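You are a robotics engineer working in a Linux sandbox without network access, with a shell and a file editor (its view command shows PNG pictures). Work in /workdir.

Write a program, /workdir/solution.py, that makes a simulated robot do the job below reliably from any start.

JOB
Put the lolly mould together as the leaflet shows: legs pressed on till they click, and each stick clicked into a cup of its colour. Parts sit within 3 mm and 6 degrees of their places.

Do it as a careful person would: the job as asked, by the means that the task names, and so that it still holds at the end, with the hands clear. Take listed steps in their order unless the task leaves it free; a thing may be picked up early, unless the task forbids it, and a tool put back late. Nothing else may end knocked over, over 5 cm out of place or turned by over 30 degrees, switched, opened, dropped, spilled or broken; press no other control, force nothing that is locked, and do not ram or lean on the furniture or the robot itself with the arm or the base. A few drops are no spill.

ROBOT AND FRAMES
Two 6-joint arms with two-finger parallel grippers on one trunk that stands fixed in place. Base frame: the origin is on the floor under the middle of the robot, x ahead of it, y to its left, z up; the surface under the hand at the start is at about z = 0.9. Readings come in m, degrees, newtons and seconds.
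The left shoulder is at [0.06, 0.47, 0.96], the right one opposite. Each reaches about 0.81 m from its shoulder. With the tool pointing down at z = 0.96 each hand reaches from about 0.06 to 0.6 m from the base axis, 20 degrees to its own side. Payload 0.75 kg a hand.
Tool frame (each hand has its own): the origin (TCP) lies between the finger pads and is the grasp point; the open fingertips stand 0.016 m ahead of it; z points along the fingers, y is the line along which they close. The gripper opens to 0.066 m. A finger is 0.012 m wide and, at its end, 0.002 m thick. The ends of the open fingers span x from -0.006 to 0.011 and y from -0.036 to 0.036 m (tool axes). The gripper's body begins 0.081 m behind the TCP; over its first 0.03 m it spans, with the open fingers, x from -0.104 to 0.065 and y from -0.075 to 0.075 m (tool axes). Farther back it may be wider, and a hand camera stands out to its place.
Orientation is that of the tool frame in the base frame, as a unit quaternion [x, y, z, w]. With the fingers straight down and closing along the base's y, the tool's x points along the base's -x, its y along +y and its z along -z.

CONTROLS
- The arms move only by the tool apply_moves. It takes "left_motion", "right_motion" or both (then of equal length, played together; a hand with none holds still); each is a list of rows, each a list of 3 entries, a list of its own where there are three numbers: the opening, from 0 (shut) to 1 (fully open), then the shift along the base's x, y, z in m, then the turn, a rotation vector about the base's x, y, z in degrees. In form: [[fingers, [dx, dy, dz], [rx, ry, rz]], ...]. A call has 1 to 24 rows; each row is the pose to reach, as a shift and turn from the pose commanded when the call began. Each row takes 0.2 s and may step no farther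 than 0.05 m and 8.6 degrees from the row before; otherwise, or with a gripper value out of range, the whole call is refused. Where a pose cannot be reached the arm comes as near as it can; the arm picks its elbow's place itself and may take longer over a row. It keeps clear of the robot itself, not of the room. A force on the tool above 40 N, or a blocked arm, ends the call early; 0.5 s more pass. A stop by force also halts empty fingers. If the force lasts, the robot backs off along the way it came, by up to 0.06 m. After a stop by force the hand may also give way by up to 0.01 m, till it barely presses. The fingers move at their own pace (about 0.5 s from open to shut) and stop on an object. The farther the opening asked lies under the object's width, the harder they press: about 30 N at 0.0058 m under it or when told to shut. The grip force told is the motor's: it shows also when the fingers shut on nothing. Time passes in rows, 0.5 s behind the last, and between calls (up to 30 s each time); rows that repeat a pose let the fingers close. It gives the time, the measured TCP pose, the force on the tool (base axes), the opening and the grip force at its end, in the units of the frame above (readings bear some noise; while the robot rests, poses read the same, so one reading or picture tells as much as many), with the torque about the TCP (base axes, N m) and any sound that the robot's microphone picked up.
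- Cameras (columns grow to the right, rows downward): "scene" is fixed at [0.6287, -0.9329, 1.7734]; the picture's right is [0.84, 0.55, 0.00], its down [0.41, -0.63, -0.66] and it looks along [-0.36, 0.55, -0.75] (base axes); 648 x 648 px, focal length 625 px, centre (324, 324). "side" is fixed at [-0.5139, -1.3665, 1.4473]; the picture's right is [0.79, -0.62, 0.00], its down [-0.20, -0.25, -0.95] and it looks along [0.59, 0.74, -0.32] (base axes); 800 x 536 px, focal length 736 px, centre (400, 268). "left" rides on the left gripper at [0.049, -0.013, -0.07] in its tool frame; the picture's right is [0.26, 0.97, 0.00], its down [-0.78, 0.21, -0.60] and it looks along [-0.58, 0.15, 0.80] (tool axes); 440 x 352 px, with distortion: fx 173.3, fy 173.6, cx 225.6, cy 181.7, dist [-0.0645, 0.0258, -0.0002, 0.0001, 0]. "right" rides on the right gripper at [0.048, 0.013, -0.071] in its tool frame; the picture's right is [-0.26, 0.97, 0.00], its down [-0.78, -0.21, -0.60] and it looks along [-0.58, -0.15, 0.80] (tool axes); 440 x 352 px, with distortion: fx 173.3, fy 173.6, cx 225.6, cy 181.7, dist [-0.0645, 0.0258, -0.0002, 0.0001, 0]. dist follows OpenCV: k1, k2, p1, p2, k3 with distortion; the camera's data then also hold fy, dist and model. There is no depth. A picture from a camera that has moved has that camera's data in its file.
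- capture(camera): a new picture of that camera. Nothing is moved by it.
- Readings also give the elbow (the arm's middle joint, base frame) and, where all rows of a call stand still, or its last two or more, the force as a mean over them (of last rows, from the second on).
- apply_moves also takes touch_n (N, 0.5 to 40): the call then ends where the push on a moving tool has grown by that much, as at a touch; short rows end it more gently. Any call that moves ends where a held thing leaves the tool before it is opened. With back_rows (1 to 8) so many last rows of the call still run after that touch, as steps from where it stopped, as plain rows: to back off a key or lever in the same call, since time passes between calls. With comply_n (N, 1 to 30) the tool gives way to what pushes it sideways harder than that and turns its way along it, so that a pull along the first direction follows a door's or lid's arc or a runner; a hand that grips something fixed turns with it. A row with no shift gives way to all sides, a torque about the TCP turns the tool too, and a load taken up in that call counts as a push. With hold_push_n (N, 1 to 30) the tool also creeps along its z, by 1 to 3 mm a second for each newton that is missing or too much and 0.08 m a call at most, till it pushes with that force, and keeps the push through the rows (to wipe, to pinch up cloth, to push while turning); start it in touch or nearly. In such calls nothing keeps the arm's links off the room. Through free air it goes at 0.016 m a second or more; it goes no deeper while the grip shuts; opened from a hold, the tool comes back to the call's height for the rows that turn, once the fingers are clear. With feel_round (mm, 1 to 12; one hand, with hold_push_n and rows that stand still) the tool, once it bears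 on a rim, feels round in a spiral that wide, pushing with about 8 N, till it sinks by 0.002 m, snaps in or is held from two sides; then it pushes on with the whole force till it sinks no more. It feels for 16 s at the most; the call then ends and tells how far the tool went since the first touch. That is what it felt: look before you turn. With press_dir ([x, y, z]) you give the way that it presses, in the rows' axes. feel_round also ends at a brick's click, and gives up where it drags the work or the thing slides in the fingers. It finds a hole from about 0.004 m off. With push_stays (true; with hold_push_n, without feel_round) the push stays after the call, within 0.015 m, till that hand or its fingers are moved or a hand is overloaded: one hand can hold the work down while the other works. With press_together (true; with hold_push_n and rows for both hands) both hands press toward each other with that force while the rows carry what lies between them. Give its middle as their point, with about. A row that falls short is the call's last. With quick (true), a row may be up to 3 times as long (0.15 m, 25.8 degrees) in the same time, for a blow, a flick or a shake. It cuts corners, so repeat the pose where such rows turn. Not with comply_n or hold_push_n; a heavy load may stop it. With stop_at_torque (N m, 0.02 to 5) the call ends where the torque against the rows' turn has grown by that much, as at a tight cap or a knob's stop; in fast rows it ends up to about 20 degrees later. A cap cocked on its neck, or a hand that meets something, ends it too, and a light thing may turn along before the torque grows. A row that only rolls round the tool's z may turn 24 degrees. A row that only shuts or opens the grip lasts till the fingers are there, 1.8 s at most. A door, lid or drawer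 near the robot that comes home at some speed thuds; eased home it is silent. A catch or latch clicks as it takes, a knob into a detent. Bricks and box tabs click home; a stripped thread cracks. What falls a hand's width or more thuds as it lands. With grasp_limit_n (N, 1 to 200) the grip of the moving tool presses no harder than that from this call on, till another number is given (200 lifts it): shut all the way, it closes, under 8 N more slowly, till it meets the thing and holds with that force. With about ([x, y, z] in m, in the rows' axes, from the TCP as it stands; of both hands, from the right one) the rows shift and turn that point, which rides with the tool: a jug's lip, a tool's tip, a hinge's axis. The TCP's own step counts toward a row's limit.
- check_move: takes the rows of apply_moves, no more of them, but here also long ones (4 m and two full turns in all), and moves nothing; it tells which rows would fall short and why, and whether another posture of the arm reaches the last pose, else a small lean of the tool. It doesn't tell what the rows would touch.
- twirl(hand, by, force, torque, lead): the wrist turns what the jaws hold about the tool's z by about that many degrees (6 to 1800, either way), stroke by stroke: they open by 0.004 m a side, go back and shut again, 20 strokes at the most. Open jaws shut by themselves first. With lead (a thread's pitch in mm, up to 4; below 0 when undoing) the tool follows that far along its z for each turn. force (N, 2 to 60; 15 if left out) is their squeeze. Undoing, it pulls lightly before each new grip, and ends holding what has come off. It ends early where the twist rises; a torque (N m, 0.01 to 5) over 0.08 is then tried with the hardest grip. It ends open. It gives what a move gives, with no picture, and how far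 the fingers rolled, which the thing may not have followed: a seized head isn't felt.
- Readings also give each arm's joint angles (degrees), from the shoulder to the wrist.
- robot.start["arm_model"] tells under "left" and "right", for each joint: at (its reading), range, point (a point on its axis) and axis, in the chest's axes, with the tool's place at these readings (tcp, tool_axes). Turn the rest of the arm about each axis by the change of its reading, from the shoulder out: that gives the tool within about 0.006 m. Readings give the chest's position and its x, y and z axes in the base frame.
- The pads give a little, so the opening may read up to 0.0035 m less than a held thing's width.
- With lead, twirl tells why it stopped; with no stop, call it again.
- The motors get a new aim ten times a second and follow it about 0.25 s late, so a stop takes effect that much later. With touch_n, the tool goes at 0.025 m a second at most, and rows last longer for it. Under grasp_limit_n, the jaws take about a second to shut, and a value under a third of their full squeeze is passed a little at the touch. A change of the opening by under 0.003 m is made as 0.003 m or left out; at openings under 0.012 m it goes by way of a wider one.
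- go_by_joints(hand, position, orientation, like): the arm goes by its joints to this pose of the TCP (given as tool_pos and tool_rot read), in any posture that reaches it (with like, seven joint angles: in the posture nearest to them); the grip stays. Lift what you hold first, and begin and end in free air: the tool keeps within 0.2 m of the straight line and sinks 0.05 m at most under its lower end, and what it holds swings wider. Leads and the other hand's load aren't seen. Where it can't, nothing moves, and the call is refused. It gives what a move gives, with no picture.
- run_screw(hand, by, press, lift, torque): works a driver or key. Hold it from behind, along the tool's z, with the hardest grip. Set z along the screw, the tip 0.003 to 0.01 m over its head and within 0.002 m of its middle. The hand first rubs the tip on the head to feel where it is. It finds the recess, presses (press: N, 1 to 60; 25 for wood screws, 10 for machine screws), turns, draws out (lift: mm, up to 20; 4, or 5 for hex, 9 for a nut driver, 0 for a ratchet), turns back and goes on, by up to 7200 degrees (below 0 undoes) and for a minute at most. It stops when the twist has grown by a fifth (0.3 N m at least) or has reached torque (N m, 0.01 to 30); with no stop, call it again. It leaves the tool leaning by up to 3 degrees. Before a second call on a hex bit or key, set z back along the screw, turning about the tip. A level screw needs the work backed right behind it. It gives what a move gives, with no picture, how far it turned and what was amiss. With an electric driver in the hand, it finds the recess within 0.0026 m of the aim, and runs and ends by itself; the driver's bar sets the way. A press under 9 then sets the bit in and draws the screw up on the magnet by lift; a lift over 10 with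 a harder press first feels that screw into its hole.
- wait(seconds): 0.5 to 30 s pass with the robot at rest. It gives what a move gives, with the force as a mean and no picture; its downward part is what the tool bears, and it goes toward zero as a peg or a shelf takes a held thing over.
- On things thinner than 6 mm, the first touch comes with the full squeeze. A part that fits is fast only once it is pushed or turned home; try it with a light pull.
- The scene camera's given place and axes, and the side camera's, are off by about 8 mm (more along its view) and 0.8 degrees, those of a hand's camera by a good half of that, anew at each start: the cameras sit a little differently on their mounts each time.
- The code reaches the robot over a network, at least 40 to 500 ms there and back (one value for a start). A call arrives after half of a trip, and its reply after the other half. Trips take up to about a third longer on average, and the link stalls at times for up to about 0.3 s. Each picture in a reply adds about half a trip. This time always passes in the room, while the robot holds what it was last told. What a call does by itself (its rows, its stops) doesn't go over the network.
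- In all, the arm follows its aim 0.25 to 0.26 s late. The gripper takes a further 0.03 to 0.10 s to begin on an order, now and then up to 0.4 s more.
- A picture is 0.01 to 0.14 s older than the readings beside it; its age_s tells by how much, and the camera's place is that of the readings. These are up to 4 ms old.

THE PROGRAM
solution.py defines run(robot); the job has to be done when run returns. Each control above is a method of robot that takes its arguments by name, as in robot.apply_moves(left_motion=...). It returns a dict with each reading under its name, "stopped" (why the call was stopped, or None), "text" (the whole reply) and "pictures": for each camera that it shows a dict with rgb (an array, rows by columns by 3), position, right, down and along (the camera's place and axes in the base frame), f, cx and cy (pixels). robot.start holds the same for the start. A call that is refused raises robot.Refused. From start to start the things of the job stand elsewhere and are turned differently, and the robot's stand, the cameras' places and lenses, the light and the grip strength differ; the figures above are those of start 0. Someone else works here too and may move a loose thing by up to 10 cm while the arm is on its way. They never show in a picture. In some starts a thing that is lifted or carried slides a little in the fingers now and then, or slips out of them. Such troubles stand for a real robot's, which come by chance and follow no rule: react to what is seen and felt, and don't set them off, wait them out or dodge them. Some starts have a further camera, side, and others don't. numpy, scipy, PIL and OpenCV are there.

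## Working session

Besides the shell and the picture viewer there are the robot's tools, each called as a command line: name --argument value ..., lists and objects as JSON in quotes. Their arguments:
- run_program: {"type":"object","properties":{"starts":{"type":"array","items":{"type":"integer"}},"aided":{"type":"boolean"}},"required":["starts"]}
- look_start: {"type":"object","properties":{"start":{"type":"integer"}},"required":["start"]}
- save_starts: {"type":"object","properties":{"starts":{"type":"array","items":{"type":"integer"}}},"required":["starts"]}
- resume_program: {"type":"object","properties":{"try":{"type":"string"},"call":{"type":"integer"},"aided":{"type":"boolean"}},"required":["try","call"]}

Start 0 reads:
time_s: 0.0
left_tool_pos: [0.2688, 0.1082, 1.1069]
left_tool_rot: [0.002, 1.0, 0.009, -0.006]
left_wrist_force: [0.1, 0.2, -0.7]
left_ft_torque: [0.03, -0.05, 0.0]
left_finger_gap: 0.0661
left_gripper_force: 0.1
left_joint angles: [60.0, 14.0, 0.0, 62.6, 0.1, 104.7, 59.8]
left_elbow: [0.125, 0.357, 1.237]
right_tool_pos: [0.2758, -0.0851, 1.1069]
right_tool_rot: [-0.004, 1.0, -0.009, -0.005]
right_wrist_force: [0.1, 0.1, -0.4]
right_ft_torque: [0.04, 0.01, -0.02]
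right_finger_gap: 0.0661
right_gripper_force: 0.0
right_joint angles: [60.7, 19.8, 0.0, 53.8, 0.1, 107.6, 60.2]
right_elbow: [0.1372, -0.3321, 1.222]
chest position: [-0.0001, -0.0001, 0.9599]
chest axes: [[1.0, 0.0, 0.0], [0.0, 1.0, 0.0], [0.0, 0.0, 1.0]]
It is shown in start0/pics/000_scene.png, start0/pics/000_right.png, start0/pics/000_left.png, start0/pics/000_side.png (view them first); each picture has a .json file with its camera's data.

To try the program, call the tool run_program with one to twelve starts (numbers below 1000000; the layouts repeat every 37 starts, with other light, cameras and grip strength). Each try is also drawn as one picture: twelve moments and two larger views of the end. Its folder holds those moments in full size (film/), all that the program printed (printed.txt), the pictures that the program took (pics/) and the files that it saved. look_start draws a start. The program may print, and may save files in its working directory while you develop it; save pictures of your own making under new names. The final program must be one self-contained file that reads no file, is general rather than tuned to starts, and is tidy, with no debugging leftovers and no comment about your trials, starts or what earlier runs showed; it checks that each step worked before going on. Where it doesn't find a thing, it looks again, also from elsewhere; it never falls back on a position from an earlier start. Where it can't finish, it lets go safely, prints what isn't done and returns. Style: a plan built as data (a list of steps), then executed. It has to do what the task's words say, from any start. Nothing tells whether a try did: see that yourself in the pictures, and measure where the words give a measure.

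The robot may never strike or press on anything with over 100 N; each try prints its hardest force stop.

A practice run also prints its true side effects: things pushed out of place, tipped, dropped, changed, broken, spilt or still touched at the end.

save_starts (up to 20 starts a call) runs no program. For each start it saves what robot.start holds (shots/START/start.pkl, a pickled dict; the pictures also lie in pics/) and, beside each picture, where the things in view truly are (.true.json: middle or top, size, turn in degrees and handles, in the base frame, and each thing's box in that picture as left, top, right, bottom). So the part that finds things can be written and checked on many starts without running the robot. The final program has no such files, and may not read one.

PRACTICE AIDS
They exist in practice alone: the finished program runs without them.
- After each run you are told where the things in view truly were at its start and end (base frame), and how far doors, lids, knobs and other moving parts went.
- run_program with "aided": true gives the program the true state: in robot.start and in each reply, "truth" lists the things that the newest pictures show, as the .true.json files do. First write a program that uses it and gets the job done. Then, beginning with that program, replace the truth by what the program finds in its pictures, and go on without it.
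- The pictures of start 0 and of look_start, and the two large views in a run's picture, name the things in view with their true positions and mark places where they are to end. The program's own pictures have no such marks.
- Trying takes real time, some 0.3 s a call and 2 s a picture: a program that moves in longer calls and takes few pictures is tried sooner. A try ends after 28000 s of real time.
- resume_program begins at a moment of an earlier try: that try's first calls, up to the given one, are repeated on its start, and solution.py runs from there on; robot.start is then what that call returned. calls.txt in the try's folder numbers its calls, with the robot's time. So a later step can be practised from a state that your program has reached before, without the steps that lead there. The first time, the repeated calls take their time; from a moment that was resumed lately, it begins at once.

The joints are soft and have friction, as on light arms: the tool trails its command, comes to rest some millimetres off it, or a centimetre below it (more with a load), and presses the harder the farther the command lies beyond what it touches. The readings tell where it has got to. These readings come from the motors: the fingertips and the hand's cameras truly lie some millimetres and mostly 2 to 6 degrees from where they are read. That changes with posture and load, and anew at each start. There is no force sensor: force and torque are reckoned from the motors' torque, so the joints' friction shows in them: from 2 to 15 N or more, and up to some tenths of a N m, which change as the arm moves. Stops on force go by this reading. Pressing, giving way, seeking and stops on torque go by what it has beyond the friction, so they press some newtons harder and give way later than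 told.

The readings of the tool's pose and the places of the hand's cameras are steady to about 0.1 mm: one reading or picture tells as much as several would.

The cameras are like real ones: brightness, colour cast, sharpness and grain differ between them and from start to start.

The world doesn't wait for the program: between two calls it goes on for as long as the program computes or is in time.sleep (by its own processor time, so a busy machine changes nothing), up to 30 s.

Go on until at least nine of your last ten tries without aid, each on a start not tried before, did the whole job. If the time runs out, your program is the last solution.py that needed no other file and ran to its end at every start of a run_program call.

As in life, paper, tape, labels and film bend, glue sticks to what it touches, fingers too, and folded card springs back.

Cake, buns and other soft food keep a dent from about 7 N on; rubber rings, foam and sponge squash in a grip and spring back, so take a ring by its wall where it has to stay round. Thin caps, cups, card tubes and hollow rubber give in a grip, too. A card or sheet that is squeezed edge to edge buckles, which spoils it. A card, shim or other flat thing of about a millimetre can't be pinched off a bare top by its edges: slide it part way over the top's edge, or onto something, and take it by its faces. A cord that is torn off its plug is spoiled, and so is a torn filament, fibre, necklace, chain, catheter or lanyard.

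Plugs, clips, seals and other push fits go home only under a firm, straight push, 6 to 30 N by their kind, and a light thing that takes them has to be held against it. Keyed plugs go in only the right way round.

```bash
cd /workdir; ls -laR . | head -50; cat start0/pics/*.json | head -150; nproc; free -g; python3 -c "import cv2, scipy, numpy; print(cv2.__version__, scipy.__version__, numpy.__version__)"
```

```text
.:
total 16
drwxr-xr-x  4 agent agent 4096 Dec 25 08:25 .
drwxr-xr-x 22 root  root  4096 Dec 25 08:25 ..
drwxr-xr-x  2 agent agent 4096 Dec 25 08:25 pics
drwxr-xr-x  3 agent agent 4096 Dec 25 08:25 start0

./pics:
total 8
drwxr-xr-x 2 agent agent 4096 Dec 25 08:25 .
drwxr-xr-x 4 agent agent 4096 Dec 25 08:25 ..

./start0:
total 12
drwxr-xr-x 3 agent agent 4096 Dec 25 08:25 .
drwxr-xr-x 4 agent agent 4096 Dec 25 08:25 ..
drwxr-xr-x 2 agent agent 4096 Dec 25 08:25 pics

./start0/pics:
total 1740
drwxr-xr-x 2 agent agent   4096 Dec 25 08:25 .
drwxr-xr-x 3 agent agent   4096 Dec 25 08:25 ..
-rw-r--r-- 1 agent agent    273 Jan  1  1970 000_left.json
-rw-r--r-- 1 agent agent 232036 Jan  1  1970 000_left.png
-rw-r--r-- 1 agent agent    279 Jan  1  1970 000_right.json
-rw-r--r-- 1 agent agent 241412 Jan  1  1970 000_right.png
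-rw-r--r-- 1 agent agent    198 Jan  1  1970 000_scene.json
-rw-r--r-- 1 agent agent 665344 Jan  1  1970 000_scene.png
-rw-r--r-- 1 agent agent    199 Jan  1  1970 000_side.json
-rw-r--r-- 1 agent agent 611316 Jan  1  1970 000_side.png
{"position": [0.22, 0.0947, 1.1777], "right": [-0.2535, 0.9671, 0.0199], "down": [0.7829, 0.193, 0.5915], "along": [0.5682, 0.1655, -0.806], "f": 173.3, "cx": 225.6, "cy": 181.7, "fy": 173.6, "dist": [-0.0645, 0.0258, -0.0002, 0.0001, 0], "model": "radial", "age_s": 0.042}{"position": [0.2289, -0.0713, 1.1795], "right": [0.2479, 0.9686, -0.0198], "down": [0.783, -0.1883, 0.5929], "along": [0.5705, -0.1625, -0.8051], "f": 173.3, "cx": 225.6, "cy": 181.7, "fy": 173.6, "dist": [-0.0645, 0.0258, -0.0002, 0.0001, 0], "model": "radial", "age_s": 0.037}{"position": [0.6287, -0.9329, 1.7734], "right": [0.8353, 0.5498, 0.0], "down": [0.4117, -0.6254, -0.6628], "along": [-0.3644, 0.5537, -0.7488], "f": 624.9, "cx": 324.0, "cy": 324.0, "age_s": 0.043}{"position": [-0.5139, -1.3665, 1.4473], "right": [0.7857, -0.6186, 0.0], "down": [-0.1976, -0.251, -0.9476], "along": [0.5862, 0.7446, -0.3194], "f": 736.3, "cx": 400.0, "cy": 268.0, "age_s": 0.036}2
               total        used        free      shared  buff/cache   available
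Mem:               3           0           3           0           0           3
Swap:              0           0           0
4.12.0 1.16.1 2.3.5
```

View /workdir/start0/pics/000_scene.png

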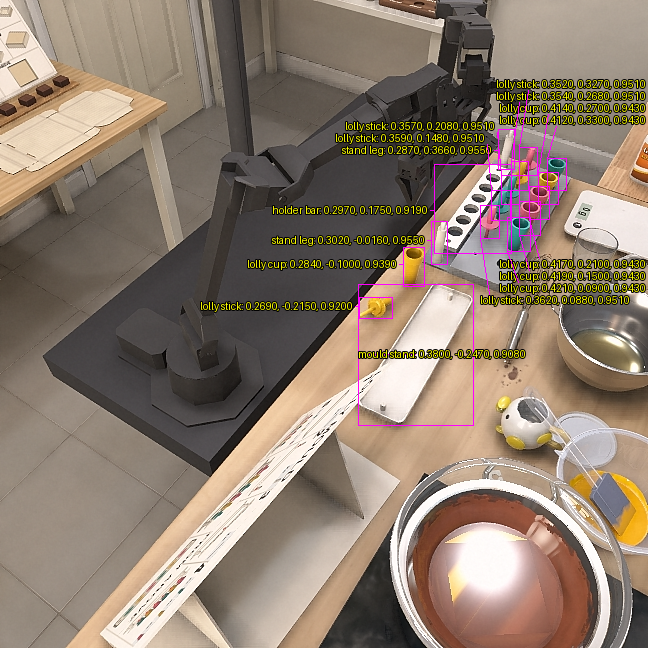

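View /workdir/start0/pics/000_right.png

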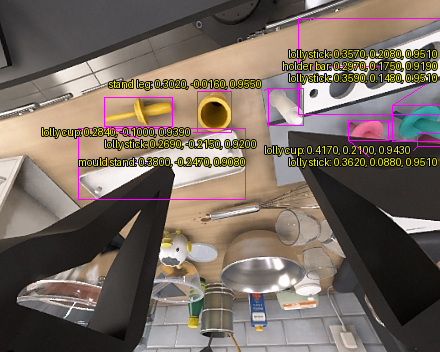

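View /workdir/start0/pics/000_left.png

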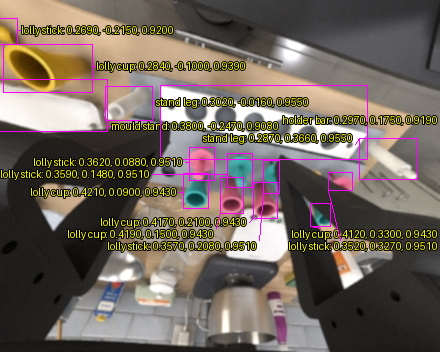

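View /workdir/start0/pics/000_side.png

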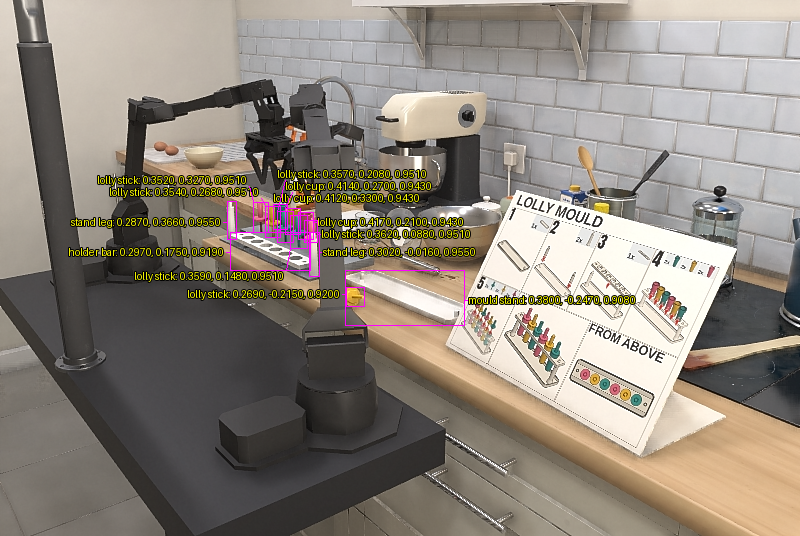

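save_starts --starts '[0,1,2,3,4,5,6,7,8,9,10,11,12,13,14,15,16,17,18,19]'

```text
shots/0: start.pkl, pics/000_scene.true.json, pics/000_right.true.json, pics/000_left.true.json, pics/000_side.true.json
shots/1: start.pkl, pics/000_scene.true.json, pics/000_right.true.json, pics/000_left.true.json, pics/000_side.true.json
shots/2: start.pkl, pics/000_scene.true.json, pics/000_right.true.json, pics/000_left.true.json, pics/000_side.true.json
shots/3: start.pkl, pics/000_scene.true.json, pics/000_right.true.json, pics/000_left.true.json, pics/000_side.true.json
shots/4: start.pkl, pics/000_scene.true.json, pics/000_right.true.json, pics/000_left.true.json, pics/000_side.true.json
shots/5: start.pkl, pics/000_scene.true.json, pics/000_right.true.json, pics/000_left.true.json, pics/000_side.true.json
shots/6: start.pkl, pics/000_scene.true.json, pics/000_right.true.json, pics/000_left.true.json, pics/000_side.true.json
shots/7: start.pkl, pics/000_scene.true.json, pics/000_right.true.json, pics/000_left.true.json, pics/000_side.true.json
shots/8: start.pkl, pics/000_scene.true.json, pics/000_right.true.json, pics/000_left.true.json, pics/000_side.true.json
shots/9: start.pkl, pics/000_scene.true.json, pics/000_right.true.json, pics/000_left.true.json, pics/000_side.true.json
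shots/10: start.pkl, pics/000_scene.true.json, pics/000_right.true.json, pics/000_left.true.json, pics/000_side.true.json
shots/11: start.pkl, pics/000_scene.true.json, pics/000_right.true.json, pics/000_left.true.json, pics/000_side.true.json
shots/12: start.pkl, pics/000_scene.true.json, pics/000_right.true.json, pics/000_left.true.json, pics/000_side.true.json
shots/13: start.pkl, pics/000_scene.true.json, pics/000_right.true.json, pics/000_left.true.json, pics/000_side.true.json
shots/14: start.pkl, pics/000_scene.true.json, pics/000_right.true.json, pics/000_left.true.json, pics/000_side.true.json
shots/15: start.pkl, pics/000_scene.true.json, pics/000_right.true.json, pics/000_left.true.json, pics/000_side.true.json
shots/16: start.pkl, pics/000_scene.true.json, pics/000_right.true.json, pics/000_left.true.json, pics/000_side.true.json
shots/17: start.pkl, pics/000_scene.true.json, pics/000_right.true.json, pics/000_left.true.json, pics/000_side.true.json
shots/18: start.pkl, pics/000_scene.true.json, pics/000_right.true.json, pics/000_left.true.json, pics/000_side.true.json
shots/19: start.pkl, pics/000_scene.true.json, pics/000_right.true.json, pics/000_left.true.json, pics/000_side.true.json
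```

save_starts --starts '[20,21,22,23,24,25,26,27,28,29,30,31,32,33,34,35,36]'

```text
shots/20: start.pkl, pics/000_scene.true.json, pics/000_right.true.json, pics/000_left.true.json, pics/000_side.true.json
shots/21: start.pkl, pics/000_scene.true.json, pics/000_right.true.json, pics/000_left.true.json, pics/000_side.true.json
shots/22: start.pkl, pics/000_scene.true.json, pics/000_right.true.json, pics/000_left.true.json, pics/000_side.true.json
shots/23: start.pkl, pics/000_scene.true.json, pics/000_right.true.json, pics/000_left.true.json, pics/000_side.true.json
shots/24: start.pkl, pics/000_scene.true.json, pics/000_right.true.json, pics/000_left.true.json, pics/000_side.true.json
shots/25: start.pkl, pics/000_scene.true.json, pics/000_right.true.json, pics/000_left.true.json, pics/000_side.true.json
shots/26: start.pkl, pics/000_scene.true.json, pics/000_right.true.json, pics/000_left.true.json, pics/000_side.true.json
shots/27: start.pkl, pics/000_scene.true.json, pics/000_right.true.json, pics/000_left.true.json, pics/000_side.true.json
shots/28: start.pkl, pics/000_scene.true.json, pics/000_right.true.json, pics/000_left.true.json, pics/000_side.true.json
shots/29: start.pkl, pics/000_scene.true.json, pics/000_right.true.json, pics/000_left.true.json, pics/000_side.true.json
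shots/30: start.pkl, pics/000_scene.true.json, pics/000_right.true.json, pics/000_left.true.json, pics/000_side.true.json
shots/31: start.pkl, pics/000_scene.true.json, pics/000_right.true.json, pics/000_left.true.json, pics/000_side.true.json
shots/32: start.pkl, pics/000_scene.true.json, pics/000_right.true.json, pics/000_left.true.json, pics/000_side.true.json
shots/33: start.pkl, pics/000_scene.true.json, pics/000_right.true.json, pics/000_left.true.json, pics/000_side.true.json
shots/34: start.pkl, pics/000_scene.true.json, pics/000_right.true.json, pics/000_left.true.json, pics/000_side.true.json
shots/35: start.pkl, pics/000_scene.true.json, pics/000_right.true.json, pics/000_left.true.json, pics/000_side.true.json
shots/36: start.pkl, pics/000_scene.true.json, pics/000_right.true.json, pics/000_left.true.json, pics/000_side.true.json
```

```bash
cd /workdir; ls -la shots/0 shots/0/pics; cat shots/0/pics/000_scene.true.json; python3 -c "
import pickle
d=pickle.load(open('shots/0/start.pkl','rb'))
for k,v in d.items():
    if k=='pictures':
        for c,p in v.items(): print(c,{a:(b if a!='rgb' else b.shape) for a,b in p.items()})
    else: print(k,v)
"
```

```text
shots/0:
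total 3412
drwxr-xr-x  3 agent agent    4096 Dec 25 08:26 .
drwxr-xr-x 39 agent agent    4096 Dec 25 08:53 ..
drwxr-xr-x  2 agent agent    4096 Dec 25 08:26 pics
-rw-r--r--  1 agent agent 3480689 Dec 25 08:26 start.pkl

shots/0/pics:
total 1720
drwxr-xr-x 2 agent agent   4096 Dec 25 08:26 .
drwxr-xr-x 3 agent agent   4096 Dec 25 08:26 ..
-rw-r--r-- 1 agent agent    273 Jan  1  1970 000_left.json
-rw-r--r-- 1 agent agent 215623 Jan  1  1970 000_left.png
-rw-r--r-- 1 agent agent   2697 Jan  1  1970 000_left.true.json
-rw-r--r-- 1 agent agent    279 Jan  1  1970 000_right.json
-rw-r--r-- 1 agent agent 231638 Jan  1  1970 000_right.png
-rw-r--r-- 1 agent agent   2558 Jan  1  1970 000_right.true.json
-rw-r--r-- 1 agent agent    198 Jan  1  1970 000_scene.json
-rw-r--r-- 1 agent agent 657956 Jan  1  1970 000_scene.png
-rw-r--r-- 1 agent agent   2767 Jan  1  1970 000_scene.true.json
-rw-r--r-- 1 agent agent    199 Jan  1  1970 000_side.json
-rw-r--r-- 1 agent agent 609913 Jan  1  1970 000_side.png
-rw-r--r-- 1 agent agent   2680 Jan  1  1970 000_side.true.json
{"time_s": 0.0, "things": [{"name": "mould stand", "centre": [0.38, -0.247, 0.908], "size": [0.33, 0.085, 0.017], "yaw": 93.0, "tilt": 0, "foot_top_z": [0.9, 0.917], "box": [358, 284, 473, 425]}, {"name": "holder bar", "centre": [0.297, 0.175, 0.919], "size": [0.322, 0.048, 0.01], "yaw": -88.0, "tilt": 0, "foot_top_z": [0.914, 0.924], "box": [434, 164, 511, 253]}, {"name": "lolly cup", "centre": [0.417, 0.21, 0.943], "size": [0.038, 0.036, 0.078], "yaw": -88.0, "tilt": 0, "foot_top_z": [0.904, 0.982], "box": [529, 186, 549, 219]}, {"name": "lolly cup", "centre": [0.284, -0.1, 0.939], "size": [0.038, 0.036, 0.078], "yaw": 20.0, "tilt": 0, "foot_top_z": [0.9, 0.978], "box": [403, 247, 424, 286]}, {"name": "lolly cup", "centre":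 [0.412, 0.33, 0.943], "size": [0.038, 0.036, 0.078], "yaw": -88.0, "tilt": 0, "foot_top_z": [0.904, 0.982], "box": [547, 158, 566, 190]}, {"name": "lolly cup", "centre": [0.419, 0.15, 0.943], "size": [0.038, 0.036, 0.078], "yaw": -88.0, "tilt": 0, "foot_top_z": [0.904, 0.982], "box": [519, 201, 540, 235]}, {"name": "lolly cup", "centre": [0.414, 0.27, 0.943], "size": [0.038, 0.036, 0.078], "yaw": -88.0, "tilt": 0, "foot_top_z": [0.904, 0.982], "box": [538, 172, 558, 204]}, {"name": "lolly cup", "centre": [0.421, 0.09, 0.943], "size": [0.038, 0.036, 0.078], "yaw": -88.0, "tilt": 0, "foot_top_z": [0.904, 0.982], "box": [507, 217, 530, 251]}, {"name": "stand leg", "centre": [0.287, 0.366, 0.955], "size": [0.024, 0.024, 0.098], "yaw": -88.0, "tilt": 0, "foot_top_z": [0.906, 1.004], "box": [498, 129, 514, 169]}, {"name": "stand leg", "centre": [0.302, -0.016, 0.955], "size": [0.024, 0.024, 0.098], "yaw": -88.0, "tilt": 0, "foot_top_z": [0.906, 1.004], "box": [431, 221, 447, 264]}, {"name": "lolly stick", "centre": [0.362, 0.088, 0.951], "size": [0.039, 0.039, 0.095], "yaw": -88.0, "tilt": 0, "foot_top_z": [0.904, 0.999], "box": [480, 205, 499, 238]}, {"name": "lolly stick", "centre": [0.354, 0.268, 0.951], "size": [0.039, 0.039, 0.095], "yaw": -88.0, "tilt": 0, "foot_top_z": [0.904, 0.999], "box": [511, 161, 528, 190]}, {"name": "lolly stick", "centre": [0.359, 0.148, 0.951], "size": [0.039, 0.039, 0.095], "yaw": -88.0, "tilt": 0, "foot_top_z": [0.904, 0.999], "box": [491, 190, 510, 220]}, {"name": "lolly stick", "centre": [0.352, 0.327, 0.951], "size": [0.039, 0.039, 0.095], "yaw": -88.0, "tilt": 0, "foot_top_z": [0.904, 0.999], "box": [519, 147, 537, 175]}, {"name": "lolly stick", "centre": [0.269, -0.215, 0.92], "size": [0.039, 0.039, 0.095], "yaw": 123.0, "tilt": 107, "foot_top_z":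 [0.883, 0.957], "box": [359, 297, 392, 318]}, {"name": "lolly stick", "centre": [0.357, 0.208, 0.951], "size": [0.039, 0.039, 0.095], "yaw": -88.0, "tilt": 0, "foot_top_z": [0.904, 0.999], "box": [501, 175, 519, 204]}]}stopped None
text time_s: 0.0
left_tool_pos: [0.2688, 0.1082, 1.1069]
left_tool_rot: [0.002, 1.0, 0.009, -0.006]
left_wrist_force: [0.1, 0.2, -0.7]
left_ft_torque: [0.03, -0.05, 0.0]
left_finger_gap: 0.0661
left_gripper_force: 0.1
left_joint angles: [60.0, 14.0, 0.0, 62.6, 0.1, 104.7, 59.8]
left_elbow: [0.125, 0.357, 1.237]
right_tool_pos: [0.2758, -0.0851, 1.1069]
right_tool_rot: [-0.004, 1.0, -0.009, -0.005]
right_wrist_force: [0.1, 0.1, -0.4]
right_ft_torque: [0.04, 0.01, -0.02]
right_finger_gap: 0.0661
right_gripper_force: 0.0
right_joint angles: [60.7, 19.8, 0.0, 53.8, 0.1, 107.6, 60.2]
right_elbow: [0.1372, -0.3321, 1.222]
chest position: [-0.0001, -0.0001, 0.9599]
chest axes: [[1.0, 0.0, 0.0], [0.0, 1.0, 0.0], [0.0, 0.0, 1.0]]
time_s 0.0
left_tool_pos [0.2688, 0.1082, 1.1069]
left_tool_rot [0.002, 1.0, 0.009, -0.006]
left_wrist_force [0.1, 0.2, -0.7]
left_ft_torque [0.03, -0.05, 0.0]
left_finger_gap 0.0661
left_gripper_force 0.1
left_joint angles [60.0, 14.0, 0.0, 62.6, 0.1, 104.7, 59.8]
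left_elbow [0.125, 0.357, 1.237]
right_tool_pos [0.2758, -0.0851, 1.1069]
right_tool_rot [-0.004, 1.0, -0.009, -0.005]
right_wrist_force [0.1, 0.1, -0.4]
right_ft_torque [0.04, 0.01, -0.02]
right_finger_gap 0.0661
right_gripper_force 0.0
right_joint angles [60.7, 19.8, 0.0, 53.8, 0.1, 107.6, 60.2]
right_elbow [0.1372, -0.3321, 1.222]
chest position [-0.0001, -0.0001, 0.9599]
chest axes [[1.0, 0.0, 0.0], [0.0, 1.0, 0.0], [0.0, 0.0, 1.0]]
scene {'position': array([ 0.6287, -0.9329,  1.7734]), 'right': array([0.8353, 0.5498, 0.    ]), 'down': array([ 0.4117, -0.6254, -0.6628]), 'along': array([-0.3644,  0.5537, -0.7488]), 'f': 624.9, 'cx': 324.0, 'cy': 324.0, 'age_s': 0.043, 'rgb': (648, 648, 3)}
right {'position': array([ 0.2289, -0.0713,  1.1795]), 'right': array([ 0.2479,  0.9686, -0.0198]), 'down': array([ 0.783 , -0.1883,  0.5929]), 'along': array([ 0.5705, -0.1625, -0.8051]), 'f': 173.3, 'cx': 225.6, 'cy': 181.7, 'fy': 173.6, 'dist': array([-0.0645,  0.0258, -0.0002,  0.0001,  0.    ]), 'model': 'radial', 'age_s': 0.037, 'rgb': (352, 440, 3)}
left {'position': array([0.22  , 0.0947, 1.1777]), 'right': array([-0.2535,  0.9671,  0.0199]), 'down': array([0.7829, 0.193 , 0.5915]), 'along': array([ 0.5682,  0.1655, -0.806 ]), 'f': 173.3, 'cx': 225.6, 'cy': 181.7, 'fy': 173.6, 'dist': array([-0.0645,  0.0258, -0.0002,  0.0001,  0.    ]), 'model': 'radial', 'age_s': 0.042, 'rgb': (352, 440, 3)}
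side {'position': array([-0.5139, -1.3665,  1.4473]), 'right': array([ 0.7857, -0.6186,  0.    ]), 'down': array([-0.1976, -0.251 , -0.9476]), 'along': array([ 0.5862,  0.7446, -0.3194]), 'f': 736.3, 'cx': 400.0, 'cy': 268.0, 'age_s': 0.036, 'rgb': (536, 800, 3)}
arm_model {'left': {'at': [59.96, 13.98, 0.0, 62.56, 0.12, 104.72, 59.76], 'range': [[-175.0, 175.0], [-104.0, 70.0], [0.0, 0.0], [2.0, 178.0], [-175.0, 175.0], [-105.0, 126.0], [-175.0, 175.0]], 'point': [[0.06, 0.47, -0.048], [0.06, 0.47, 0.0], [0.06, 0.47, 0.0], [0.1252, 0.3572, 0.2767], [0.2226, 0.1888, 0.3233], [0.2713, 0.1046, 0.3465], [0.2699, 0.1065, 0.2418]], 'axis': [[0.0, 0.0, -1.0], [0.8657, 0.5006, 0.0], [0.0, 0.0, 0.0], [0.8657, 0.5006, 0.0], [-0.4868, 0.8419, -0.2328], [0.8659, 0.5002, -0.002], [0.0127, -0.0181, 0.9998]], 'slides': [False, False, False, False, False, False, False], 'tcp': [0.2688, 0.1083, 0.1469], 'tool_axes': [[-0.9999, 0.0031, 0.012], [0.0033, 0.9998, 0.018], [-0.0119, 0.018, -0.9998]]}, 'right': {'at': [60.7, 19.81, 0.0, 53.84, 0.06, 107.56, 60.24], 'range': [[-175.0, 175.0], [-104.0, 70.0], [0.0, 0.0], [2.0, 178.0], [-175.0, 175.0], [-105.0, 126.0], [-175.0, 175.0]], 'point': [[0.06, -0.47, -0.0481], [0.06, -0.47, 0.0], [0.06, -0.47, 0.0], [0.1372, -0.3325, 0.2621], [0.2311, -0.1651, 0.3184], [0.2781, -0.0815, 0.3465], [0.2769, -0.0833, 0.2418]], 'axis': [[0.0, 0.0, 1.0], [-0.872, 0.4895, 0.0], [0.0, 0.0, 0.0], [-0.872, 0.4895, 0.0], [0.4697, 0.8367, 0.2816], [-0.8722, 0.4892, 0.001], [-0.0112, -0.0178, -0.9998]], 'slides': [False, False, False, False, False, False, False], 'tcp': [0.2759, -0.085, 0.1468], 'tool_axes': [[-0.9999, -0.0073, 0.0105], [-0.0075, 0.9998, -0.0177], [-0.0104, -0.0178, -0.9998]]}}
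```

```bash
cd /workdir; ls -ld --time-style=full-iso shots/* | awk '{print $7, $9}' | sort | head -40; mkdir -p v; python3 -c "
from PIL import Image
im=Image.open('shots/0/pics/000_side.png').crop((430,170,760,470)).resize((1320,1200),Image.LANCZOS); im.save('v/a.png')
im=Image.open('shots/0/pics/000_scene.png').crop((340,110,600,440)).resize((1040,1320),Image.LANCZOS); im.save('v/b.png')
"
```

```text
08:26:47.983171394 shots/0
08:27:36.775171394 shots/1
08:28:29.599171394 shots/2
08:29:02.492791578 shots/3
08:29:56.771171394 shots/4
08:30:38.663171394 shots/5
08:31:32.607171394 shots/6
08:32:09.539171394 shots/7
08:33:02.027171394 shots/8
08:33:45.079171394 shots/9
08:34:24.815171394 shots/10
08:35:05.415171394 shots/11
08:35:53.123171394 shots/12
08:36:36.871171394 shots/13
08:37:22.103171394 shots/14
08:37:54.735171394 shots/15
08:38:54.971171394 shots/16
08:39:32.727171394 shots/17
08:40:32.267171394 shots/18
08:40:56.979171394 shots/19
08:42:31.275171394 shots/35
08:42:33.335171394 shots/36
08:44:07.763171394 shots/34
08:44:09.835171394 shots/33
08:45:40.895171394 shots/32
08:45:52.807171394 shots/31
08:46:58.027171394 shots/30
08:47:12.515171394 shots/29
08:48:20.143171394 shots/28
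08:48:30.207171394 shots/27
08:49:41.443171394 shots/26
08:49:50.527171394 shots/25
08:51:09.143171394 shots/24
08:51:16.691171394 shots/23
08:52:36.437814178 shots/22
08:52:40.419171394 shots/21
08:53:52.943171394 shots/20
```

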